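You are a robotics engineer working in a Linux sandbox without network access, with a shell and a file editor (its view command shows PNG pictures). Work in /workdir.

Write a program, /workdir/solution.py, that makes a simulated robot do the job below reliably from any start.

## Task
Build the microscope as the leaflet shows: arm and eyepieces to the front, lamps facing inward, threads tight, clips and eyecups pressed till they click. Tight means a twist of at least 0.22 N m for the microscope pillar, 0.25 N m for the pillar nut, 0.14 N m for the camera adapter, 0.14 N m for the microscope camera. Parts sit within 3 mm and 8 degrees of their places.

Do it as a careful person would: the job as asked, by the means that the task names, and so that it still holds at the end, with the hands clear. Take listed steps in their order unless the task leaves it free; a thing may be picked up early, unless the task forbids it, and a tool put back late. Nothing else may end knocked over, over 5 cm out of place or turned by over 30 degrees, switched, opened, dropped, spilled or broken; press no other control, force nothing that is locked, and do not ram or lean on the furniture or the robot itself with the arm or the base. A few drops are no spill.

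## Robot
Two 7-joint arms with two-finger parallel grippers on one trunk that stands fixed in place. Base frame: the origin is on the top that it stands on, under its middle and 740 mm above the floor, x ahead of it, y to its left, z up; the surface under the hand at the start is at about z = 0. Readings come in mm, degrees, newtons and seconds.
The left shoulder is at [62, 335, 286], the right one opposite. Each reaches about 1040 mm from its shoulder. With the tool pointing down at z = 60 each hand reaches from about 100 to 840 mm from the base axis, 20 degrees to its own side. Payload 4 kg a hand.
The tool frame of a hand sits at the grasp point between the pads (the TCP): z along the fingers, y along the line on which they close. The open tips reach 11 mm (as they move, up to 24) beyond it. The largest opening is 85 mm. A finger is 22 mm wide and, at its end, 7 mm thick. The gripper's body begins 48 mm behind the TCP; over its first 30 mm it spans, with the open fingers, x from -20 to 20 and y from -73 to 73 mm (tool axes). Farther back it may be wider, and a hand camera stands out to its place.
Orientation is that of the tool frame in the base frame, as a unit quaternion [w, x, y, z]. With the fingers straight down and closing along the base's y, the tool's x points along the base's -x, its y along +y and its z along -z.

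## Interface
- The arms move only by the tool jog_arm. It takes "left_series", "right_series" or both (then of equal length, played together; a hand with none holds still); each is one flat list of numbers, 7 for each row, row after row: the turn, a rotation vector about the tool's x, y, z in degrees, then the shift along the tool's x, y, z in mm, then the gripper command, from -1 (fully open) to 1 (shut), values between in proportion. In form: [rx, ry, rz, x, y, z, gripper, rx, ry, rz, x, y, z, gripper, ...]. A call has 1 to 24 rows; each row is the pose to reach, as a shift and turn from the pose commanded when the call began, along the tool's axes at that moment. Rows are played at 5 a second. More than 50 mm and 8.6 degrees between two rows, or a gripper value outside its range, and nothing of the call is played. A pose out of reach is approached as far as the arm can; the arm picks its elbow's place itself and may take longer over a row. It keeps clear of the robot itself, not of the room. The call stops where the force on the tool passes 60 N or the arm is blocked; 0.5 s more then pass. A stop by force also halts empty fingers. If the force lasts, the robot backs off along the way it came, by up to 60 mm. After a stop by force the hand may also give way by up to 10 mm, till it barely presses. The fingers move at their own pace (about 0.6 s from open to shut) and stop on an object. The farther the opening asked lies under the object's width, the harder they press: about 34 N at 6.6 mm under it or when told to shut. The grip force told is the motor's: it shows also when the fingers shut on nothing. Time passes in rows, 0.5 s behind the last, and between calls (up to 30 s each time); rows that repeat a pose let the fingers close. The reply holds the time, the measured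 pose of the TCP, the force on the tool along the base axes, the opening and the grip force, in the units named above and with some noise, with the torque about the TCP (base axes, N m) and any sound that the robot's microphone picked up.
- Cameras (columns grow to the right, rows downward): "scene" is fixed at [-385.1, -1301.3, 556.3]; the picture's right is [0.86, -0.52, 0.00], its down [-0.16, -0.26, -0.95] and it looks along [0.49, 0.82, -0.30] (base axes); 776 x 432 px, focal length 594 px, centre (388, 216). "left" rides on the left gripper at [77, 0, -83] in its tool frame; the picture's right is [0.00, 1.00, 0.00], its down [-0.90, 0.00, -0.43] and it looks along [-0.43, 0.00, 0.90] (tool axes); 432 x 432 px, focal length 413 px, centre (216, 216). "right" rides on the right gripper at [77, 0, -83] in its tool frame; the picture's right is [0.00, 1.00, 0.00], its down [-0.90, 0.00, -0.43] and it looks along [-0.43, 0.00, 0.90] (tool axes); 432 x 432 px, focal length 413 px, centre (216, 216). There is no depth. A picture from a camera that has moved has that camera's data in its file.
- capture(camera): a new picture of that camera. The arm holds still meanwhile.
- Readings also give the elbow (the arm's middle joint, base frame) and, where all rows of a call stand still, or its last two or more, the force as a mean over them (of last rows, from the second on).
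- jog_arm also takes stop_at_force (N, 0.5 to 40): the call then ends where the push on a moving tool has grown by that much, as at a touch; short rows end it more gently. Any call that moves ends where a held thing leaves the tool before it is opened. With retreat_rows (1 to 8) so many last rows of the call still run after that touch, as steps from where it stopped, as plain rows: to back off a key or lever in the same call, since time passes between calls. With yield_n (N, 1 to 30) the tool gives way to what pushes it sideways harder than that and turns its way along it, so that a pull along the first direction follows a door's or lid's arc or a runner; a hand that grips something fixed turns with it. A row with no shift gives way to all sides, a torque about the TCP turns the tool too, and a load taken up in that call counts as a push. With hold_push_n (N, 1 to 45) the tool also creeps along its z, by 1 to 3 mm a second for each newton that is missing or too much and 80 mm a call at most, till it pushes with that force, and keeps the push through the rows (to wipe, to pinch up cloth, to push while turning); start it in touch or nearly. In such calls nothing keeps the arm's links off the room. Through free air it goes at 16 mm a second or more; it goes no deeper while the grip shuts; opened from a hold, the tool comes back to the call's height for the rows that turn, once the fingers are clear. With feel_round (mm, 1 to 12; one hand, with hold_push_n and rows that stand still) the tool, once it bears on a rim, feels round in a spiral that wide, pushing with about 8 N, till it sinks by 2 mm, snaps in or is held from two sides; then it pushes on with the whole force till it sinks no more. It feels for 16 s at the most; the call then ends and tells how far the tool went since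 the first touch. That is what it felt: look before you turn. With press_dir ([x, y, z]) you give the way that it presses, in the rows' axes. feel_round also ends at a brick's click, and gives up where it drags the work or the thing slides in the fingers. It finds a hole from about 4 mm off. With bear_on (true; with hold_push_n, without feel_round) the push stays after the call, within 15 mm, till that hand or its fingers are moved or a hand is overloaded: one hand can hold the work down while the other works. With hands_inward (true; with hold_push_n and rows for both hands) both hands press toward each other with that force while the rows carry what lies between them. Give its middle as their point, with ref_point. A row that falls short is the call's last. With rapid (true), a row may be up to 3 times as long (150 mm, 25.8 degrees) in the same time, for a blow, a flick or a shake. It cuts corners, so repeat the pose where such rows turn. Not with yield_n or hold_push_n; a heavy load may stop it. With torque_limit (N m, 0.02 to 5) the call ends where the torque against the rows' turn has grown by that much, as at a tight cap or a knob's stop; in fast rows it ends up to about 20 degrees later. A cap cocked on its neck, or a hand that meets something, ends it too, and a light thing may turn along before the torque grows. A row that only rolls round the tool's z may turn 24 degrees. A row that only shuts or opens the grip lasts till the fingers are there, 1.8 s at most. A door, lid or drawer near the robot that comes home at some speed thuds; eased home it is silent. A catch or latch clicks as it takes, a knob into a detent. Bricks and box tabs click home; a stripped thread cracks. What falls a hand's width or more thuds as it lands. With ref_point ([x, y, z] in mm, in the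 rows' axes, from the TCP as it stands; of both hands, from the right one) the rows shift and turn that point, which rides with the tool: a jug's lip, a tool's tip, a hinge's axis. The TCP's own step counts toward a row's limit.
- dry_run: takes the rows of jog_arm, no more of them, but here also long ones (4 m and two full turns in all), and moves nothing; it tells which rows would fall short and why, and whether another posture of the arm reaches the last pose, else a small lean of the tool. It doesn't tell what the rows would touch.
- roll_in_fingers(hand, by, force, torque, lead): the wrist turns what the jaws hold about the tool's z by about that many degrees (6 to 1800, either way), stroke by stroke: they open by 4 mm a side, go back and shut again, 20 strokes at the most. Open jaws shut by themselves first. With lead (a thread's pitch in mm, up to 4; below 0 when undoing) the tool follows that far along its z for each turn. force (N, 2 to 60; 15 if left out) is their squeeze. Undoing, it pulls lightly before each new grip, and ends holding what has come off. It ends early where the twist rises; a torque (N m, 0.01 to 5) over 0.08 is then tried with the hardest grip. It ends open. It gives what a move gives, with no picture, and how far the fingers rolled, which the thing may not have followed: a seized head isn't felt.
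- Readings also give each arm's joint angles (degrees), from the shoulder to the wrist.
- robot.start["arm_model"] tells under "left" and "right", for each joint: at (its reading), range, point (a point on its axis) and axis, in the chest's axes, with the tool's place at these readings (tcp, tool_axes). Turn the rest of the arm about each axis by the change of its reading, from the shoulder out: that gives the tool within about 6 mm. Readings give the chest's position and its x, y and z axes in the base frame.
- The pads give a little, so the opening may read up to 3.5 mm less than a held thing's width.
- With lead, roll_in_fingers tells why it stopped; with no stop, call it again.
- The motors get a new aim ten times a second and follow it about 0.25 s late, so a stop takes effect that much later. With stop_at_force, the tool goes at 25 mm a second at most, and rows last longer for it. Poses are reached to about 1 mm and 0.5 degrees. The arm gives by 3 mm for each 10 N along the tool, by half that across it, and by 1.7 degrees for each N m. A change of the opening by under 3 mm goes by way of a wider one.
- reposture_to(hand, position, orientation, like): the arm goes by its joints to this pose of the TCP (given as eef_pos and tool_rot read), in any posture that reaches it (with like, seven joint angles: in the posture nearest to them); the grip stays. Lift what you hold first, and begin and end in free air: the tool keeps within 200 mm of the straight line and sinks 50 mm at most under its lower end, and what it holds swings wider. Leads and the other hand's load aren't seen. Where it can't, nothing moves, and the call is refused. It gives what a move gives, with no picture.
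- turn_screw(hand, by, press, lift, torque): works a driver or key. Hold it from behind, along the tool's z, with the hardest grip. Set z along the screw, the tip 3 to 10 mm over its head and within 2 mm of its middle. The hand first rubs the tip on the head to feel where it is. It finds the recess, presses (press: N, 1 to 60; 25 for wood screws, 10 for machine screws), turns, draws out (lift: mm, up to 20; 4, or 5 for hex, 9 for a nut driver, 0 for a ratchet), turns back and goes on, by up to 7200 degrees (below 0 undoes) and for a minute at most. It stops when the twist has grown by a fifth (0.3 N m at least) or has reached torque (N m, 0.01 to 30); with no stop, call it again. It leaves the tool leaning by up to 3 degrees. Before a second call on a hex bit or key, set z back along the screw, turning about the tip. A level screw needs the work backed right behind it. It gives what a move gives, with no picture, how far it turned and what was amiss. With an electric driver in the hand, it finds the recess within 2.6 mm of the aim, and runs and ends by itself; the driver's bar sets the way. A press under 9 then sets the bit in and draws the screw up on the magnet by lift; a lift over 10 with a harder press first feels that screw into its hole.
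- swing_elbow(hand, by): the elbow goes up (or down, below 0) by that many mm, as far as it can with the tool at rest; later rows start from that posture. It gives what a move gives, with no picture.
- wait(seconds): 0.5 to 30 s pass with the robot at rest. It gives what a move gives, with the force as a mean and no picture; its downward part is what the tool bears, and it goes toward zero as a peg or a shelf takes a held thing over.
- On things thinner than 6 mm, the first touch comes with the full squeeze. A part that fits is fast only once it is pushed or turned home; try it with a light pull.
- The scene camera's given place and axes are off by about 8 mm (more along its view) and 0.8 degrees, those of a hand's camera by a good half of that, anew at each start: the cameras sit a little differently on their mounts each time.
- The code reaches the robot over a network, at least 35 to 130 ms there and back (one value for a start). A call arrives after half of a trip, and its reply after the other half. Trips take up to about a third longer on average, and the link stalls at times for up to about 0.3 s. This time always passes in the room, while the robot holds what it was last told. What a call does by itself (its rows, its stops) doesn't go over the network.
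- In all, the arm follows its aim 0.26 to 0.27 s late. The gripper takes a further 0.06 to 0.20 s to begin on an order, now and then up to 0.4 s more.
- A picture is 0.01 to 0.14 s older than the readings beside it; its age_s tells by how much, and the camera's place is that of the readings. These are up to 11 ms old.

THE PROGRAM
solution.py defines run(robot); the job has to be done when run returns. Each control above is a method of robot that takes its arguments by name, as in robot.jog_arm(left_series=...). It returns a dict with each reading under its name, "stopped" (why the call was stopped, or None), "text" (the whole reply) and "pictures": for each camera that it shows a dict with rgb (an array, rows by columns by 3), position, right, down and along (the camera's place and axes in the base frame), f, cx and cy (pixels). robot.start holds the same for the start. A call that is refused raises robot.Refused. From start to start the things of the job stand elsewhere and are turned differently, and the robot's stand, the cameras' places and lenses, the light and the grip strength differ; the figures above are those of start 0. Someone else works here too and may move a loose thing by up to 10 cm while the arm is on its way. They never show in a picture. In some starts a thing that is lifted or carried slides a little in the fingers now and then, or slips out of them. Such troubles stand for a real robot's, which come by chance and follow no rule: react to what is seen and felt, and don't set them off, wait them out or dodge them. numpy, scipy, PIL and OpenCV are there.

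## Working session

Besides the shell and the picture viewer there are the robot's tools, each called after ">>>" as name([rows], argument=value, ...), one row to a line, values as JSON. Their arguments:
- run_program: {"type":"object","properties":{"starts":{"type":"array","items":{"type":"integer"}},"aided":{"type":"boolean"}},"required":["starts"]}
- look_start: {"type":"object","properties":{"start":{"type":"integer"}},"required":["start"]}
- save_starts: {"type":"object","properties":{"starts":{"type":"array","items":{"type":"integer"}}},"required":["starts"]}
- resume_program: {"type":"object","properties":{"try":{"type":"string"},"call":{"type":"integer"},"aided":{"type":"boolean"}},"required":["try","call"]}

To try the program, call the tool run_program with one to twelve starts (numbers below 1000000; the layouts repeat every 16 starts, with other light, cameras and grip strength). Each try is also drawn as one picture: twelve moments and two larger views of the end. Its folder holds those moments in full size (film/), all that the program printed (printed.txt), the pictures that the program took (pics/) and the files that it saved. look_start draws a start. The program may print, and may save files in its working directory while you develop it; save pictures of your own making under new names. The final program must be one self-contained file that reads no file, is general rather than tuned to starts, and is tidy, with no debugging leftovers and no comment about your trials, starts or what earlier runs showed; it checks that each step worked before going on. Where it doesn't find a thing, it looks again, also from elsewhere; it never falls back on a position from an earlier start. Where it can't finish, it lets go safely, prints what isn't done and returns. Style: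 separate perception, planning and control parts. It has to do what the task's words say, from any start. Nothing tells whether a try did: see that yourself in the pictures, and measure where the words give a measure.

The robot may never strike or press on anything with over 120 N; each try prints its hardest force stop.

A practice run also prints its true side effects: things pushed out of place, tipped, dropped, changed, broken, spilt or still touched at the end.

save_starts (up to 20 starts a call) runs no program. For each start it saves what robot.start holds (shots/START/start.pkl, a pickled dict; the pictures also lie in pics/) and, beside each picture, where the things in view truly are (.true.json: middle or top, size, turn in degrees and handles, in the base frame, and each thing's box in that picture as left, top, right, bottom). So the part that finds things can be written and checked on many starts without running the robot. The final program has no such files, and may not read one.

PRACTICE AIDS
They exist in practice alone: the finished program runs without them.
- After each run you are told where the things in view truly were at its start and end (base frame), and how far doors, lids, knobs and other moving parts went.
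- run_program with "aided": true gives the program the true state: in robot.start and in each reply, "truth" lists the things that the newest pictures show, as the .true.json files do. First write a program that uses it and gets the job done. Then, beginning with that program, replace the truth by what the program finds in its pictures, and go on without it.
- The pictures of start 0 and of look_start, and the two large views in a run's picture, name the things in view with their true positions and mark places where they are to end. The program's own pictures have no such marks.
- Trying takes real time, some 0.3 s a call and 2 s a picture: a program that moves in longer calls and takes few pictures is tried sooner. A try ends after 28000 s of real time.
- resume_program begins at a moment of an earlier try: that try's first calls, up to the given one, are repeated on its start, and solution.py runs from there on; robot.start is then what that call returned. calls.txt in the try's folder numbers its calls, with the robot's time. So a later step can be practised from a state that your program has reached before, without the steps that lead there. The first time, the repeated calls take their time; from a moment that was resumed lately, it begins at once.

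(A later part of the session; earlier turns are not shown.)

```bash
cd /workdir; cut -c1-170 runs/029_start19/log.txt | sed -n '/===== fit the focus arm/,$p' | grep -v "^ *[0-9]* *[0-9]* *force \|lower .* False" | awk '!/stroke/ || NR%3==0 || /True/' | head -170
```

```text
 732   1030 ===== fit the focus arm real 1088 cpu 125
 733   1030 plan arm right 0 270 cost 0.90
 736   1038 seen arm [-0.48 -0.31 -0.    0.   -0.   -0.01] 0.60 k0736_45
 747   1051 grip 68.00 21.1 [-0.42 -0.03  0.5 ] [0.49 0.87 0.95 0.16 0.   0.13]
 749   1052 in hand [-0.06  0.15  0.26 -0.06 -0.61 -0.05] 0.53 k0749_46
 753   1059 in hand [-0.02 -0.03  0.32  0.06  0.13  0.06] 0.57 0.57 k0753_47
 756   1062 in hand [ 0.33 -0.11  0.17 -0.01  0.14  0.  ] 0.54 0.54 k0756_48
 756   1062 locate base [ 0.78  0.88 -0.    0.   -0.    0.04] 0.72 1825 k0756_49
 756   1062 locate pillar [-0.3   0.29  0.    0.   -0.   -0.  ] 0.64 170 k0756_50
 769   1076   lower 74 True [ 0.61 -0.77 76.96  0.25  0.4  -0.2 ] 
 775   1083   lower 28.97 True [ 0.19 -0.29 45.37  0.09  0.24 -0.2 ] 
 780   1089   lower 4 True [ 0.09 -0.19 29.37  0.09  0.24 -0.2 ] 
 788   1099   lower -3 True [-0.01 -0.13  0.58  0.25  0.24 -0.2 ] 
 793   1105   lower -3 True [ 0.24 -0.18  0.52  0.08 -0.24 -0.2 ] 
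 798   1111   lower -3 True [-0.6  -0.41  0.43 -0.01 -0.32 -0.2 ] 
 809   1123 after [-0.44  0.16 -0.01  0.14 -0.16 -0.1 ] 0.56 1769 k0809_51
 809   1123 ===== fit the collar real 1194 cpu 130
 810   1123 plan collar right 0 345 cost 0.45
 814   1137 seen collar [-0.21 -0.23 -0.    0.    0.    0.  ] 0.45 k0814_52
 822   1147 grip 37.40 21.9 [-0.15 -0.03  0.24] [ 0.   -0.21  0.3   0.01  0.11 -0.07]
 824   1148 in hand [-0.79  0.48  1.2   0.01 -0.56 -0.01] 0.55 k0824_53
 828   1155 in hand [-0.45  0.03  0.48  0.09 -0.6  -0.  ] 0.75 0.75 k0828_54
 832   1158 in hand [-0.27  0.03  0.25  0.08 -0.68 -0.01] 0.76 0.76 k0832_55
 832   1158 locate base [-2.55  0.16 -0.    0.   -0.    0.01] 0.74 1076 k0832_56
 832   1158 locate pillar [ 2.71 -0.36 -0.    0.    0.    0.  ] 0.59 380 k0832_57
 847   1174   lower 14 True [-0.62 -0.15 16.6   0.02 -0.36 -0.02] 
 855   1184   lower -3 True [-0.37 -0.    0.2   0.02 -0.36 -0.02] 
 866   1196 after [-0.46 -0.88 -0.7  -0.02  0.26  0.  ] 0.80 391 k0866_58
 866   1196 ===== fit the pillar nut real 1259 cpu 140
 868   1214 plan nut left -15 225 cost 1.51
 872   1228 seen nut [ 0.43  0.09  0.   -0.    0.   -0.  ] 0.60 k0872_59
 884   1241 grip 39.50 21.8 [-0.14 -0.73  2.43] [ 0.   -0.84 -0.97  0.04 -0.06 -0.06]
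 886   1242 in hand [-0.23 -0.16 -0.71 -0.    0.31  0.  ] 0.39 k0886_60
 890   1248 in hand [ 0.37 -0.29  0.05 -0.08  0.13 -0.02] 0.35 0.39 k0890_61
 909   1276 plan nut right 0 345 cost 0.36
 913   1285 seen nut [-0.76 -0.29  0.   -0.   -0.    0.  ] 0.51 k0913_62
 926   1299 grip 39.50 21.5 [ 0.13 -0.04  0.27] [-0.5  -0.68 -0.31 -0.26  0.02 -0.28]
 928   1300 in hand [-0.2   0.15 -0.03 -0.04  0.21 -0.  ] 0.28 k0928_63
 932   1308 in hand [ 0.53  0.12  0.55 -0.04  0.28  0.  ] 0.32 0.33 k0932_64
 935   1310 in hand [ 0.53  0.4   0.48 -0.07  0.22  0.  ] 0.35 0.37 k0935_65
 935   1310 locate base [ 0.1  -0.02 -0.    0.   -0.   -0.08] 0.75 1168 k0935_66
 935   1310 locate pillar [-0.27 -0.99 -0.    0.    0.    0.  ] 0.59 314 k0935_67
 942   1319   lower 6.50 True [-0.98  1.39  9.4  -0.11  0.03  0.24] 
 945   1322   lower 6 True [-0.99  1.44  9.5  -0.22  0.05  0.12] 
 948   1328   stroke 103 False -0.50 [1.5 2.4 4.1] [0.   0.01 0.02] [0.93 0.73] 
 982   1383   stroke 639 False -2.50 [ 0.3 -1.   3.5] [ 0.   -0.16 -0.03] [ 0.02 -0.2 ] 
1012   1435   stroke 1179 False -4.90 [ 3.3 -0.8  4.6] [0.05 0.1  0.04] [-0.18  0.2 ] 
1048   1491   stroke 1715 False -7.20 [ 0.5 -1.3  4.9] [0.01 0.09 0.02] [0.02 0.87] 
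1084   1545   stroke 2168 True -8.80 [ 1.5 -0.6  0.7] [-0.05 -0.02 -0.12] [-0.58 -0.02] 
1098   1564   tighten False 0.27 [-0.25 -2.24  0.67] [ 0.67 -0.98 16.4 ] 
1107   1574 after [-0.57  0.77  1.21 -0.07 -0.04  0.  ] 0.39 491 k1107_68
1107   1574 ===== turn the arm to the front real 1632 cpu 164
1113   1582 locate base [ 2.54 -0.42 -0.   -0.   -0.    0.05] 0.73 1384 k1113_69
1113   1582 locate focus arm [-2.26  0.7  -0.   -0.   -0.   -1.98] 0.58 2354 k1113_70
1113   1582 locate focus arm [-0.02 -0.   -0.   -0.   -0.   -0.01] 0.58 2354 k1113_71
1113   1582 skew focus arm 1.07
1113   1582 ===== fit the zoom body real 1639 cpu 165
1114   1582 plan zoom right 15 285 cost 0.59
1118   1596 seen zoom [-0.06 -0.04 -0.    0.    0.   -0.  ] 0.61 k1118_72
1132   1611 grip 58.30 22.0 [-0.37 -0.25 -0.25] [ 0.64 -0.43  0.07 -0.04  0.41  0.02]
1134   1612 in hand [-0.69  0.14  1.09 -0.06 -0.03 -0.  ] 0.66 k1134_73
1139   1620 in hand [-0.14  0.22 -0.43 -0.05 -0.03 -0.02] 0.63 0.63 k1139_74
1142   1622 in hand [ 0.13  0.38  0.08 -0.09 -0.01 -0.01] 0.62 0.63 k1142_75
1142   1622 locate focus arm [-0.46  0.35 -0.   -0.   -0.   -0.12] 0.56 2104 k1142_76
1160   1643   lower -3 True [-0.18 -0.43  0.79 -0.34  0.14  0.02] 
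1171   1655 after [-0.84  0.72 -0.87  0.18 -0.13  0.  ] 0.73 1013 k1171_77
1171   1655 ===== fit the viewing head real 1709 cpu 174
1172   1655 plan head right 0 270 cost 0.01
1176   1664 seen head [-0.07 -0.01 -0.    0.    0.   -0.16] 0.68 k1176_78
1187   1677 grip 31.80 21.7 [0.32 0.08 0.16] [-0.7   0.07  0.14  0.18  0.18 -0.08]
1189   1678 in hand [-0.4   0.33  0.99  0.18 -0.33  0.31] 0.73 k1189_79
1194   1687 in hand [-0.01 -0.42 -0.2   0.07 -0.02 -0.06] 0.61 0.61 k1194_80
1197   1689 in hand [ 0.05 -0.28  0.08 -0.01 -0.06 -0.11] 0.61 0.61 k1197_81
1197   1689 locate zoom body [-0.35  0.29 -0.    0.   -0.    0.  ] 0.62 336 k1197_82
1215   1708   lower -3 True [-0.76  0.4   0.31  0.1   0.08 -0.01] 
1226   1721 after [-0.39  1.   -1.04  0.2   0.08  0.11] 0.67 1602 k1226_83
1226   1721 ===== fit the relay lens real 1771 cpu 181
1227   1721 plan relay right 25 240 cost 1.49
1231   1732 seen relay [-0.3  -0.24 -0.    0.   -0.    0.  ] 0.59 k1231_84
1243   1745 grip 19.60 21.9 [ 0.18 -0.16 -0.1 ] [ 0.19 -0.15 -0.49 -0.17 -0.06  0.18]
1245   1746 in hand [-0.24 -0.48  0.56  0.11  0.24 -0.06] 0.44 k1245_85
1249   1753 in hand [-1.16  0.05  4.39 -0.03  0.25  0.  ] 0.33 0.64 k1249_86
1249   1753 PRINT The relay has slid in the fingers by 5 mm and 0 degrees.
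1252   1755 in hand [ 0.01 -0.04 -0.11  0.02  0.1  -0.01] 0.69 0.69 k1252_87
1252   1755 locate viewing head [-0.05  0.76 -0.    0.    0.    0.13] 0.62 2916 k1252_88
1266   1769   lower 8.50 True [ 0.37  0.92 11.88  0.13 -0.22  0.05] 
1274   1778   lower -3 True [ 0.02  1.04 -1.13  0.04 -0.28  0.03] 
1284   1790 after [-0.08 -0.13 -1.51 -0.06  0.03 -0.  ] 0.75 204 k1284_89
1284   1790 ===== fit the camera adapter real 1830 cpu 188
1285   1790 plan adapter right 0 270 cost 0.00
1289   1797 seen adapter [-0.17 -0.21  0.    0.   -0.   -0.  ] 0.72 k1289_90
1303   1811 grip 33.70 21.7 [-0.17  0.11  0.15] [ 0.29 -0.14 -0.21 -0.32  0.16  0.4 ]
1305   1812 in hand [-0.11 -0.05  0.07  0.03 -0.58  0.  ] 0.61 k1305_91
1310   1822 in hand [-0.5   0.43  0.2   0.19 -0.58  0.01] 0.58 0.58 k1310_92
1313   1824 in hand [-0.47  0.63 -0.08  0.18 -0.15  0.01] 0.58 0.57 k1313_93
1313   1824 locate viewing head [-0.77 -1.4  -0.    0.    0.   -0.86] 0.55 1344 k1313_94
1329   1841   lower 0 True [ 0.05 -0.12  2.51  0.28  0.34 -0.44] 
1334   1847   lower -0.59 True [ 0.14 -0.22  2.51  0.16  0.23 -0.44] 
1349   1871   stroke 303 False -0.80 [-1.6  1.1  8.6] [ 0.08  0.09 -0.01] [ 0.6  -0.51] 
1382   1925   stroke 831 False -2.80 [-0.4 -1.9  8.1] [-0.02 -0.15  0.  ] [-0.02 -0.39] 
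1404   1958   stroke 1066 True -2.80 [1.1 0.5 0.9] [ 0.03  0.03 -0.01] [ 0.88 -0.  ] 
1418   1975   tighten True 0.01 [-0.16  0.02  0.67] [ 0.77 -0.52 44.3 ] 
1426   1984 after [ 0.72 -0.39 -0.92  0.08  0.36  0.  ] 0.71 546 k1426_95
1426   1984 ===== fit the camera real 2070 cpu 192
1427   1984 plan camera right 0 270 cost 0.03
1430   1990 seen camera [-0.23  0.01 -0.   -0.   -0.   -0.5 ] 0.53 k1430_96
1444   2005 grip 47.90 22.0 [-0.27 -0.13  0.09] [ 0.18 -0.5   0.35 -0.17  0.32  0.11]
1446   2006 in hand [-0.75  0.15  0.44 -0.06  0.04  0.03] 0.53 k1446_97
1451   2016 in hand [-0.16  0.24  0.51  0.05  0.05 -0.01] 0.71 0.72 k1451_98
1454   2018 in hand [-0.63  0.48  0.11 -0.03  0.18  0.01] 0.71 0.71 k1454_99
1454   2018 locate viewing head [  1.21   1.59  -0.    -0.     0.   -11.66] 0.55 772 k1454_100
1468   2032   lower 1.00 True [-0.19 -0.03  2.19  0.11 -0.14  0.32] 
1470   2035   lower -1 True [-0.1  -0.01  2.19  0.11 -0.14  0.32] 
1473   2041   stroke 112 False -0.20 [-2.6  1.1  6.4] [0.06 0.08 0.02] [-0.07 -0.65] 
1509   2101   stroke 655 False -1.70 [-1.9 -0.2  7.6] [-0.12 -0.03  0.03] [0.2  0.13] 
1545   2157   stroke 1064 True -1.70 [-0.5 -0.8  1.5] [ 0.01 -0.02  0.  ] [-0.19 -0.08] 
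1556   2171   tighten True -0.04 [-0.6   0.16  0.28] [ 0.51 -0.33 38.8 ] 
1564   2180 after [-0.09 -0.5  -1.31  0.19 -0.18  8.34] 0.87 663 k1564_101
1564   2180 ===== fit the first eyepiece real 2317 cpu 194
1565   2180 plan eyepiece right 15 225 cost 0.65
1569   2192 seen eyepiece [-0.04  0.12 -0.    0.   -0.    0.  ] 0.59 k1569_102
1583   2206 grip 29.50 21.6 [0.22 0.07 0.24] [ 0.76  0.51  0.15  0.38  0.14 -0.48]
1585   2207 in hand [-0.1  -0.57  0.39 -0.14  0.71  0.05] 0.55 k1585_103
1590   2215 in hand [ 0.45  0.26  0.65 -0.19  0.08  0.05] 0.50 0.52 k1590_104
1593   2217 in hand [ 0.37  0.36  0.8  -0.09  0.15  0.03] 0.49 0.50 k1593_105
1593   2217 locate viewing head [ 1.3  -0.45  0.    0.    0.   -1.39] 0.52 1588 k1593_106
1611   2237   lower -3 True [ 0.71 -0.37  1.77 -0.02 -0.08 -0.19] 
1622   2249 after [ 0.3   0.66  1.   -0.15  0.    0.  ] 0.71 153 k1622_107
1622   2249 ===== fit the second eyepiece real 2385 cpu 200
1623   2249 plan eyepiece right 15 225 cost 0.69
1626   2260 seen eyepiece [-0.08 -0.15 -0.    0.   -0.   -0.  ] 0.72 k1626_108
1640   2274 grip 29.80 22.2 [-0.3   0.46  0.53] [-0.42 -0.18  0.78  0.21 -0.21  0.02]
1642   2275 in hand [-0.39 -0.53  0.55 -0.18  0.73  0.06] 0.52 k1642_109
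1646   2283 in hand [-0.96  0.47  4.35  0.01 -4.9  -0.  ] 0.19 0.53 k1646_110
1646   2283 PRINT The eyepiece has slid in the fingers by 4 mm and 5 degrees.
1650   2286 in hand [ 0.17 -0.1  -0.05  0.15  0.24 -0.03] 0.53 0.52 k1650_111
1650   2286 locate viewing head [ 0.48  1.79  0.   -0.   -0.   -0.46] 0.61 299 k1650_112
1664   2299   lower 19.50 True [ 0.19  1.75 25.22 -0.25 -0.03 -0.54] 
1675   2310   lower 19.50 True [ 1.28  2.07 24.66  0.26  0.45 -0.21] 
1686   2321   lower 19.50 True [-0.08  2.99 24.36  0.11 -0.17  0.05] 
1693   2329   lower 19.50 True [-0.28  2.33 24.51  0.11 -0.17  0.05] 
1704   2339   lower 19.50 True [-0.68  1.86 24.23 -0.1  -0.06  0.2 ] 
1715   2350   lower 19.50 True [-0.39  2.1  24.29  0.26 -0.04 -0.28] 
1726   2361   lower 19.50 True [ 1.4  -0.29 24.01 -0.28 -0.22  0.33] 
1737   2372   lower 19.50 True [ 1.91  2.5  23.68 -0.15  0.19  0.03] 
1748   2382   lower 19.50 True [ 0.12  2.81 23.74 -0.02  0.25  0.07] 
1759   2393   lower 19.50 True [ 0.28  3.94 23.57  0.05  0.12  0.02] 
1770   2404   lower 19.50 True [-0.86  3.41 23.77 -0.44  0.12  0.03] 
1781   2415   lower 19.50 True [-1.37  3.98 23.56 -0.19  0.15 -0.16] 
1792   2426   lower 19.50 True [-2.24  3.73 23.57 -0.02 -0.18  0.14] 
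1803   2437   lower 19.50 True [-2.59  2.55 23.71  0.02  0.09 -0.18] 
1814   2448   lower 19.50 True [-1.6   1.48 23.58  0.05  0.14 -0.26] 
1825   2459   lower 19.50 True [-0.22  0.3  23.32  0.09 -0.22  0.14] 
1836   2470   lower 19.50 True [ 0.09  0.59 23.33  0.25 -0.17  0.23] 
1847   2481   lower 19.50 True [ 1.2   0.49 23.23  0.25 -0.22  0.09] 
1858   2492   lower 19.50 True [ 1.52  0.75 23.1   0.38 -0.15  0.14] 
1861   2495 PRINT Trying to fit the second eyepiece: the eyepiece does not find its opening.
1861   2495 TROUBLE the eyepiece does not find its opening
1864   2498   SOUND thud
1871   2504 plan eyepiece right 15 225 cost 0.75
1875   2516 seen eyepiece [0. 0. 0. 0. 0. 0.] 0.72 k1875_113
1875   2516 PRINT Trying to fit the second eyepiece: a part has been moved.
1875   2516 TROUBLE a part has been moved
1884   2527 parts; missing [] racks 2 cpu 225 eyecup 435,-801,-0 L0 q0.55 | eyecup 322,-786,-0 L0 q0.50 | eyepiece 295,-559,35 L90 q0.43
1884   2527 no viewpoint [ 311.88 -579.63    0.  ] 260 20 -70 inf
1884   2527 no viewpoint [ 311.88 -579.63    0.  ] 260 20 0 inf
1884   2527 no viewpoint [ 311.88 -579.63    0.  ] 260 20 70 inf
1884   2527 no viewpoint [ 311.88 -579.63    0.  ] 260 5 -70 inf
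1884   2527 no viewpoint [ 311.88 -579.63    0.  ] 260 5 0 inf
1884   2527 no viewpoint [ 311.88 -579.63    0.  ] 260 5 70 inf
```

```bash
cd /workdir; ls; wc -l src/*
```

```text
cal.py
crop.py
d2.py
dev.py
devlib.py
dims.py
e1.py
e2.py
lib.py
lst.py
meas.py
mk.py
mk.sh
mont.py
overlay.py
pics
pm.py
runs
s1.py
shots
solution.py
src
start0
sv.py
t1.py
t2.py
t3.py
t4.py
t5.py
tmp
x0.py
x1.py
x2.py
    16 src/00_head.py
   202 src/10_geometry.py
   205 src/20_models.py
   287 src/30_vision.py
    92 src/34_calibration.py
   402 src/36_finding.py
   348 src/50_planning.py
   145 src/60_control.py
   174 src/62_crew.py
   300 src/64_fitter.py
   188 src/70_job.py
  2359 total
```

```bash
cd /workdir; cat src/00_head.py src/10_geometry.py src/20_models.py
```

```text
"""Builds the stereo microscope of the leaflet with a two-armed robot.

The file has five parts: geometry, the models of the parts and of the hand,
perception, planning and control.  The job that ties them together comes last.
Lengths are in mm and angles in degrees; a pose is a 4 x 4 matrix.
"""
import itertools
from collections import Counter
from dataclasses import dataclass
from functools import cached_property, lru_cache, partial

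import cv2
import numpy as np
from scipy.spatial import ConvexHull, cKDTree
from scipy.spatial.transform import Rotation


# ======================================================================
# Geometry
# ======================================================================

UP = np.array([0.0, 0.0, 1.0])


def shift(x=0.0, y=0.0, z=0.0):
    pose = np.eye(4)
    pose[:3, 3] = x, y, z
    return pose


def turn(axis, degrees):
    """The pose turned about the axis 'x', 'y' or 'z'."""
    i = 'xyz'.index(axis)
    j, k = (i + 1) % 3, (i + 2) % 3
    c, s = np.cos(np.radians(degrees)), np.sin(np.radians(degrees))
    pose = np.eye(4)
    pose[j, j], pose[j, k], pose[k, j], pose[k, k] = c, -s, s, c
    return pose


def make_pose(rotation, position):
    pose = np.eye(4)
    pose[:3, :3], pose[:3, 3] = rotation, position
    return pose


def inverse(pose):
    return make_pose(pose[:3, :3].T, -pose[:3, :3].T @ pose[:3, 3])


def apply(pose, points):
    return np.asarray(points, float) @ pose[:3, :3].T + pose[:3, 3]


def from_twist(twist):
    """The pose for a shift (3 numbers) and a rotation vector (3 more)."""
    return make_pose(Rotation.from_rotvec(twist[3:6], degrees=True).as_matrix(), twist[:3])


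def to_twist(pose):
    return np.r_[pose[:3, 3], Rotation.from_matrix(pose[:3, :3]).as_rotvec(degrees=True)]


def gap(a, b):
    """The distance and the angle between two poses."""
    twist = to_twist(inverse(a) @ b)
    return np.linalg.norm(twist[:3]), np.linalg.norm(twist[3:])


def between(a, b, share):
    return a @ from_twist(to_twist(inverse(a) @ b) * share)


def unit(vector):
    return vector / np.maximum(np.linalg.norm(vector, axis=-1, keepdims=True), 1e-9)


def heading(vector):
    return np.degrees(np.arctan2(vector[1], vector[0]))


def level_pose(pose, z=0.0):
    """The pose set upright at a height, with its heading kept."""
    return shift(*pose[:2, 3], z) @ turn('z', heading(pose[:3, 0]))


def angle_between(a, b):
    return np.degrees(np.arccos(np.clip(unit(a) @ unit(b), -1, 1)))


def wrap(degrees):
    return (degrees + 180) % 360 - 180


def lathe(profile, pose=np.eye(4), sides=36):
    """A round solid.  The profile lists (radius, z) points, from below over the
    outside to the top; a third entry gives the material from that point on."""
    angles = np.linspace(0, 2 * np.pi, sides, endpoint=False)
    rings = [np.c_[r * np.cos(angles), r * np.sin(angles), np.full(sides, z)] for r, z, *_ in profile]
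    return apply(pose, rings), materials_along(profile)


def slab(length, width, corner, profile, pose=np.eye(4)):
    """A solid with the outline of a rounded rectangle.  The profile lists
    (inset, z) points as for lathe; an inset of None stands for the middle."""
    steps = 5 if corner > 2 else 1
    angles = np.radians([90 * (side + k / steps) for side in range(4) for k in range(steps + 1)])
    signs = np.repeat([[1, 1], [-1, 1], [-1, -1], [1, -1]], steps + 1, axis=0)
    rings = []
    for inset, z, *_ in profile:
        ring = np.zeros((len(angles), 2))
        if inset is not None:
            radius = max(corner - inset, 0.2)
            ring = signs * ([length / 2 - inset - radius, width / 2 - inset - radius])
            ring = ring + radius * np.c_[np.cos(angles), np.sin(angles)]
        rings.append(np.c_[ring, np.full(len(ring), z)])
    return apply(pose, rings), materials_along(profile)


def block(xs, ys, zs, material, corner=0.2, bevel=0.0):
    """A box between the given bounds."""
    profile = [(None, zs[0], material), (0, zs[0]), (0, zs[1]), (None, zs[1])]
    if bevel:
        profile[1:3] = [(bevel, zs[0]), (0, zs[0] + bevel), (0, zs[1] - bevel), (bevel, zs[1])]
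    return slab(xs[1] - xs[0], ys[1] - ys[0], corner, profile, shift(np.mean(xs), np.mean(ys)))


def rod(start, end, radius, material):
    """A cylinder between two points."""
    start, end = np.array(start, float), np.array(end, float)
    length = np.linalg.norm(end - start)
    rotation = Rotation.align_vectors([end - start], [UP])[0].as_matrix()
    profile = [(0, 0, material), (radius, 0), (radius, length), (0, length)]
    return lathe(profile, make_pose(rotation, start), 16)


def materials_along(profile):
    materials = []
    for point in profile[:-1]:
        materials.append(point[2] if len(point) > 2 else materials[-1])
    return materials


class Mesh:
    """The flat faces of some solids, with points along their edges."""

    def __init__(self, solids):
        quads, materials, ends, sides = [], [], [], []
        count = 0
        for rings, ring_materials in solids:
            bands, n = len(rings) - 1, rings.shape[1]
            following = np.roll(rings, -1, axis=1)
            quads.append(np.stack([rings[:-1], following[:-1], following[1:], rings[1:]], 2).reshape(-1, 4, 3))
            materials.append(np.repeat(ring_materials, n))
            face = count + np.arange(bands * n).reshape(bands, n)
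            closed = np.allclose(rings[0], rings[-1])
            below, above = (np.roll(face, 1, 0), face) if closed else (face[:-1], face[1:])
            rim = slice(0, -1) if closed else slice(1, -1)
            ends += [np.stack([rings[rim], following[rim]], 2).reshape(-1, 2, 3),
                     np.stack([rings[:-1], rings[1:]], 2).reshape(-1, 2, 3)]
            sides += [np.c_[below.ravel(), above.ravel()], np.c_[np.roll(face, 1, 1).ravel(), face.ravel()]]
            count += bands * n
        self.quads, self.materials = np.vstack(quads), np.concatenate(materials)
        cross = np.cross(self.quads[:, 2] - self.quads[:, 0], self.quads[:, 3] - self.quads[:, 1])
        self.normals, self.areas = unit(cross), np.linalg.norm(cross, axis=1) / 2
        self.centres = self.quads.mean(1)
        self.edge_ends, self.edge_faces = np.vstack(ends), np.vstack(sides)
        corners = self.quads.reshape(-1, 3)
        self.low, self.high = corners.min(0), corners.max(0)
        self.middle = (self.low + self.high) / 2
        self.radius = np.linalg.norm(corners - self.middle, axis=1).max()

    @cached_property
    def edge_samples(self):
        """Points on the edges that can show: point, direction, length, both faces, whether it is a crease."""
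        first, second = self.edge_faces.T
        bend = (self.normals[first] * self.normals[second]).sum(1)
        painted = self.materials[first] != self.materials[second]
        along = self.edge_ends[:, 1] - self.edge_ends[:, 0]
        length = np.linalg.norm(along, axis=1)
        counts = np.where(((bend < 0.9999) | painted) & (length > 0.5), np.ceil(length / 2.5), 0).astype(int)
        edge = np.repeat(np.arange(len(counts)), counts)
        share = (np.arange(len(edge)) - (np.cumsum(counts) - counts)[edge] + 0.5) / counts[edge]
        points = self.edge_ends[edge, 0] + along[edge] * share[:, None]
        crease = (bend < 0.5) | painted
        return points, unit(along[edge]), length[edge] / counts[edge], self.edge_faces[edge], crease[edge]

    def scatter(self, count, weights=1.0):
        """Points spread evenly over the faces, and the face of each."""
        total = np.cumsum(self.areas * weights)
        index = np.arange(count)
        face = np.searchsorted(total, (index + 0.5) / count * total[-1])
        u, v = (index * 0.7548777 % 1)[:, None], (index * 0.5698403 % 1)[:, None]
        a, b, c, d = self.quads[face].transpose(1, 0, 2)
        near, far = np.linalg.norm(b - a, axis=1)[:, None], np.linalg.norm(c - d, axis=1)[:, None]
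        v = v * (near + far) / (near + np.sqrt(near ** 2 + v * (far ** 2 - near ** 2)) + 1e-9)
        return (a + (b - a) * u) * (1 - v) + (d + (c - d) * u) * v, face

    @cached_property
    def cloud(self):
        """Points some 4 mm apart that stand for the solid in collision tests."""
        points = np.vstack([self.scatter(int(self.areas.sum() / 8))[0], self.edge_samples[0]])
        return points[np.unique(np.floor(points / 4).astype(int), axis=0, return_index=True)[1]]

    @cached_property
    def mass_centre(self):
        triangles = np.vstack([self.quads[:, :3], self.quads[:, [0, 2, 3]]]) - self.middle
        volumes = np.linalg.det(triangles)
        return self.middle + volumes @ triangles.sum(1) / 4 / volumes.sum()

    def toppled(self, down):
        """The pose in which it comes to rest on the plane z = 0, if set down with that direction downward."""
        planes = ConvexHull(self.quads.reshape(-1, 3) - self.mass_centre).equations
        for _ in range(8):
            plane = planes[np.argmax(planes[:, :3] @ down / -planes[:, 3])]
            down = plane[:3]
        rotation = Rotation.align_vectors([-UP], [down])[0].as_matrix()
        return make_pose(rotation, -plane[3] * UP - rotation @ self.mass_centre)


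# ======================================================================
# Models of the parts and of the hand
# ======================================================================

DARK, WHITE, CHROME, BLUE, RED, BRASS, GREY, WOOD = range(8)
TINTS = np.array([[45, 45, 48], [205, 203, 200], [160, 160, 160], [25, 70, 170],
                  [185, 25, 22], [170, 130, 30], [80, 82, 90], [150, 108, 68]], float)


def tube_mesh(inner, outer, height, material):
    return Mesh([lathe([(inner, 0, material), (outer, 0), (outer, height), (inner, height), (inner, 0)])])


def base_mesh():
    solids = [slab(210, 180, 18, [(None, 0, WHITE), (2.6, 0), (0, 2.6), (0, 17.4), (2.6, 20), (None, 20)]),
              lathe([(4.7, 20, CHROME), (4.7, 33.8), (4, 34.5), (0, 34.5)], shift(75), 20),
              lathe([(34.7, 20, WHITE), (34.7, 22.6), (29.5, 22.6, GREY), (29.5, 20.5), (0, 20.5)], shift(-20), 48)]
    for side in (-1, 1):
        solids += [lathe([(7, 20, CHROME), (7, 27.7), (2.9, 27.7), (2.9, 20), (0, 20)], shift(26, 22 * side), 20),
                   slab(23, 23, 1.5, [(0, 20, DARK), (0, 42), (4.9, 42), (4.9, 22), (None, 22)], shift(-20, 72 * side))]
    return Mesh(solids)


def clip_mesh():
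    return Mesh([lathe([(0, 0, CHROME), (2.4, 0), (2.4, 7.3), (6, 7.3), (6, 18), (5, 19), (0, 19)], sides=20),
                 block((-42, -4), (-3.8, 3.8), (8.5, 9.3), CHROME)])


def lamp_mesh():
    neck = [(0, 0, 44.5), (0, 0, 65.7), (5, 0, 77), (16.5, 0, 79)]
    shade = [(0, 0, DARK), (9, 0), (9, 15), (5, 21), (0, 21)]
    return Mesh([block((-6, 6), (-6, 6), (0, 22), DARK), block((-8, 8), (-8, 8), (22, 44.5), DARK, 1.2),
                 *(rod(a, b, 3.9, CHROME) for a, b in zip(neck, neck[1:])),
                 lathe(shade, shift(30, 0, 65.4) @ turn('y', -43), 24)])


def arm_mesh():
    knob = [(0, 26.3, DARK), (17, 26.3), (17, 43.8), (14, 46.8), (0, 46.8)]
    return Mesh([block((-28, 28), (-25, 25), (0, 60), WHITE, 6),
                 lathe([(11.5, 60.05, WHITE), (11.49, 60.1, GREY), (0, 60.1)]),
                 block((-40, -28), (-15, 15), (15.5, 55.5), DARK),
                 block((-66, -28), (-19.6, 19.6), (0, 15.3), WHITE),
                 lathe([(26.5, 0, WHITE), (35, 0), (35, 15.4), (26.5, 15.4), (26.5, 0)], shift(-95), 48),
                 *(lathe(knob, shift(-11, 0, 35.5) @ turn('x', angle)) for angle in (-90, 90))])


def tube_mouth(side):
    """The mouth of one of the head's two eyepiece tubes."""
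    return shift(-49, 31 * side, 69.7) @ turn('y', -45)


def head_mesh():
    tube = [(15.5, -50, WHITE), (15.5, -24, DARK), (15.5, 0), (12.1, 0), (12.1, -24), (0, -24)]
    return Mesh([lathe([(0, 0, DARK), (20, 0), (20, 11)]),
                 block((-28, 28), (-47, 47), (11, 51), WHITE, 6, 4),
                 lathe([(16, 51, DARK), (16, 65), (10.8, 65), (10.8, 51.5, GREY), (0, 51.5)], shift(9)),
                 *(lathe(tube, tube_mouth(side)) for side in (-1, 1))])


MESHES = {
    'base': base_mesh(),
    'disc': Mesh([lathe([(0, 0, DARK), (29, 0), (29, 8), (0, 8)], sides=48)]),
    'clip': clip_mesh(),
    'lamp': lamp_mesh(),
    'pillar': Mesh([lathe([(0, 0, CHROME), (20.3, 0), (20.3, 12), (18, 16), (11, 16), (11, 199), (5, 199),
                           (5, 210.3), (4.3, 211), (0, 211)])]),
    'sleeve': tube_mesh(11.5, 17, 104, GREY),
    'arm': arm_mesh(),
    'collar': tube_mesh(12, 19, 20, BLUE),
    'nut': Mesh([lathe([(0, 12, DARK), (5, 12), (5, 0), (19.7, 0), (19.7, 15.6), (15.3, 20, GREY), (0, 20)])]),
    'zoom': Mesh([lathe([(0, 0, DARK), (22.7, 0), (22.7, 18.5, WHITE), (26, 18.5), (26, 48), (29, 48), (29, 56, DARK),
                         (29.5, 56), (29.5, 76), (29, 76, WHITE), (29, 100), (21, 100), (21, 90), (0, 90)], sides=48)]),
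    'head': head_mesh(),
    'relay': Mesh([lathe([(0, 0, BRASS), (10, 0), (10, 26), (7.3, 26, GREY), (0, 26)])]),
    'adapter': Mesh([lathe([(0, 0, CHROME), (20, 0), (20, 19), (17, 23), (17, 38), (11.7, 38, DARK), (11.7, 44),
                            (9, 44), (9, 41), (0, 41)])]),
    'camera': Mesh([lathe([(0, 0, DARK), (16.7, 0), (16.7, 8)]),
                    slab(48, 48, 5, [(None, 8, RED), (0, 8), (0, 44.2), (0.8, 45), (4, 45, GREY), (None, 45)])]),
    'eyepiece': Mesh([lathe([(0, 0, CHROME), (11.2, 0), (11.2, 24.5, DARK), (15, 24.5), (15, 46.6), (12.7, 46.6),
                             (12.7, 52), (9.2, 52, GREY), (0, 52)])]),
    'eyecup': Mesh([lathe([(13, 0, DARK), (16.8, 0), (16.8, 9), (18.5, 17), (17.4, 17), (10.2, 7), (10.2, 5.6),
                           (13, 5.6), (13, 0)])]),
}


# Things that stay where they are.  A rack's frame lies under the first thing that it holds.
SOCKETS, POSTS = (0, 70), ((20, -68), (20, -110))
SOCKET_SOLID = (26, 26, 1, [(0, 3, WOOD), (0, 24), (6.3, 24), (6.3, 3), (None, 3)])
SOCKET = Mesh([slab(*SOCKET_SOLID)])
LAMP_RACK = Mesh([block((-20, 64), (-22.5, 92.5), (0, 3), WOOD, 3), *(slab(*SOCKET_SOLID, shift(y=y)) for y in SOCKETS)])
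DISC_RACK = Mesh([block((-32, 32), (-123, 33), (0, 3), WOOD, 3), lathe([(20, 3, WOOD), (20, 12), (0, 12)]),
                  *(lathe([(7.5, 3, WOOD), (7.5, 13.6), (2.8, 13.6), (2.8, 6), (0, 6)], shift(*post), 16) for post in POSTS)])
PEDESTAL = Mesh([lathe([(47, 0, WHITE), (47, 290), (35, 330), (0, 340)], sides=20)])
MAST = Mesh([lathe([(38, 0, GREY), (38, 90), (0, 90)], sides=16), rod((0, 0, 60), (-260, 0, 620), 24, GREY)])


def fingertip_reach(width):
    """How far the fingertips stand out beyond the TCP."""
    return np.interp(width, [0, 15, 42, 65, 85], [23.9, 24.3, 22.3, 17.9, 10.9])


def finger_boxes(width):
    """The bounds (x, y, z) of the links of both fingers in the tool frame."""
    tip, inner = fingertip_reach(width), width / 2
    links = [(11, inner, inner + 7, tip - 38, tip), (11, inner + 7, inner + 14, tip - 45, tip - 8),
             (14, inner, inner + 32, tip - 58, tip - 38), (20, inner / 2, 50 + 0.28 * width, -50, tip - 50)]
    return [((-half, half), sorted((side * near, side * far)), (back, front))
            for half, near, far, back, front in links for side in (-1, 1)]


def hand_boxes(width):
    """The fingers, the gripper's body and the cameras on it."""
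    spread = 62 + 0.14 * width
    return np.array(finger_boxes(width) + [
        ((-20, 20), (-spread, spread), (-95, -46)), ((-57, 97), (-23, 23), (-140, -76)),
        ((-38, 38), (-42, 42), (-140, -88)), ((-45, 90), (-46, 46), (-190, -140))])


@dataclass(frozen=True)
class Grip:
    """Where the fingers take a part: across a width, between a floor and a top.
    Beyond the shoulder's radius their corners may dip under the floor."""
    width: float
    floor: float
    top: float
    azimuths: tuple = tuple(range(0, 360, 15))
    centre: float = 0.0
    shoulder: float = 22.0


SQUARE = (0, 90, 180, 270)
GRIPS = {
    'disc': [Grip(58, 3.4, 8)],
    'clip': [Grip(12, 10.3, 18, shoulder=4.2)],
    'lamp': [Grip(16, 24.5, 44.5, SQUARE, shoulder=12)],
    'pillar': [Grip(22, 165, 199), Grip(22, 80, 199)],
    'sleeve': [Grip(34, 72, 104), Grip(34, 45, 104)],
    'arm': [Grip(68, 37, 55, (90, 270), centre=-6), Grip(50, 30, 60, (0, 180), centre=16)],
    'collar': [Grip(38, 3, 20)],
    'nut': [Grip(39.5, 3, 15.6)],
    'zoom': [Grip(58, 77, 100), Grip(58, 52, 100)],
    'head': [Grip(32, 52.7, 65, centre=9)],
    'relay': [Grip(20, 15.5, 26)],
    'adapter': [Grip(34, 24.5, 38)],
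    'camera': [Grip(48, 20, 44, SQUARE)],
    'eyepiece': [Grip(30, 27, 46.6)],
    'eyecup': [Grip(35, 2.5, 17)],
}
PILLAR_FOOT = Grip(40.6, 2, 12)

WEIGHTS = {kind: 0.5 for kind in MESHES} | {'pillar': 4.1, 'arm': 3.7, 'zoom': 3.7, 'head': 3.4, 'camera': 1.2}

# The turn about its own axis after which a part looks the same; 0 for round parts.
SYMMETRY = {kind: 0 for kind in MESHES} | {'base': 360, 'clip': 360, 'lamp': 360, 'arm': 360, 'head': 360, 'camera': 90}


@dataclass(frozen=True)
class Thread:
    """A part rests this high on the start of its thread.  It needs a twist (N m), and is given the wanted
    one if the fingers can.  They push it (N) while it runs, and at the last."""
    start: float
    pitch: float
    needed: float
    wanted: float
    push: float = 4.0
    last_push: float = 0.0


@dataclass(frozen=True)
class Step:
    """A step of the leaflet: a part goes in by a depth, to its seat on a part built before.
    It has a lead if the first stretch of that way is a loose fit."""
    name: str
    kind: str
    onto: str
    seat: np.ndarray
    depth: float
    lead: float = 0.0
    click: bool = False
    thread: Thread = None


STEPS = [
    Step('stage disc', 'disc', 'base', shift(-20, 0, 20.5), 2.2),
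    *(Step(f'{name} clip', 'clip', 'base', shift(26, 22 * side, 20.4), 7.3, click=True)
      for name, side in (('first', 1), ('second', -1))),
    *(Step(f'{name} lamp', 'lamp', 'base', shift(-20, 72 * side, 20) @ turn('z', -90 * side), 22)
      for name, side in (('first', 1), ('second', -1))),
    Step('pillar', 'pillar', 'base', shift(75, 0, 20), 14.5, thread=Thread(6.4, 1.5, 0.22, 0.4)),
    Step('riser sleeve', 'sleeve', 'pillar', shift(z=16), 195, lead=12),
    Step('focus arm', 'arm', 'pillar', shift(z=120), 91, lead=12),
    Step('collar', 'collar', 'pillar', shift(z=180), 31, lead=12),
    Step('pillar nut', 'nut', 'pillar', shift(z=200), 11, thread=Thread(9, 1.5, 0.25, 0.38)),
    Step('zoom body', 'zoom', 'focus arm', shift(-95, 0, 15.4 - 48), 48, lead=18.5),
    Step('viewing head', 'head', 'zoom body', shift(z=89), 11),
    Step('relay lens', 'relay', 'viewing head', shift(9, 0, 51.5), 13.5),
    Step('camera adapter', 'adapter', 'viewing head', shift(9, 0, 57), 8, thread=Thread(3, 1.0, 0.14, 0.2, 9, 14)),
    Step('camera', 'camera', 'camera adapter', shift(z=38), 6, thread=Thread(2, 1.0, 0.14, 0.2, 9, 14)),
    *(Step(f'{name} eyepiece', 'eyepiece', 'viewing head', tube_mouth(side) @ shift(z=-24.5), 24.5)
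      for name, side in (('first', 1), ('second', -1))),
    *(Step(f'{name} eyecup', 'eyecup', f'{name} eyepiece', shift(z=46.6), 5.4, click=True)
      for name in ('first', 'second')),
]
```

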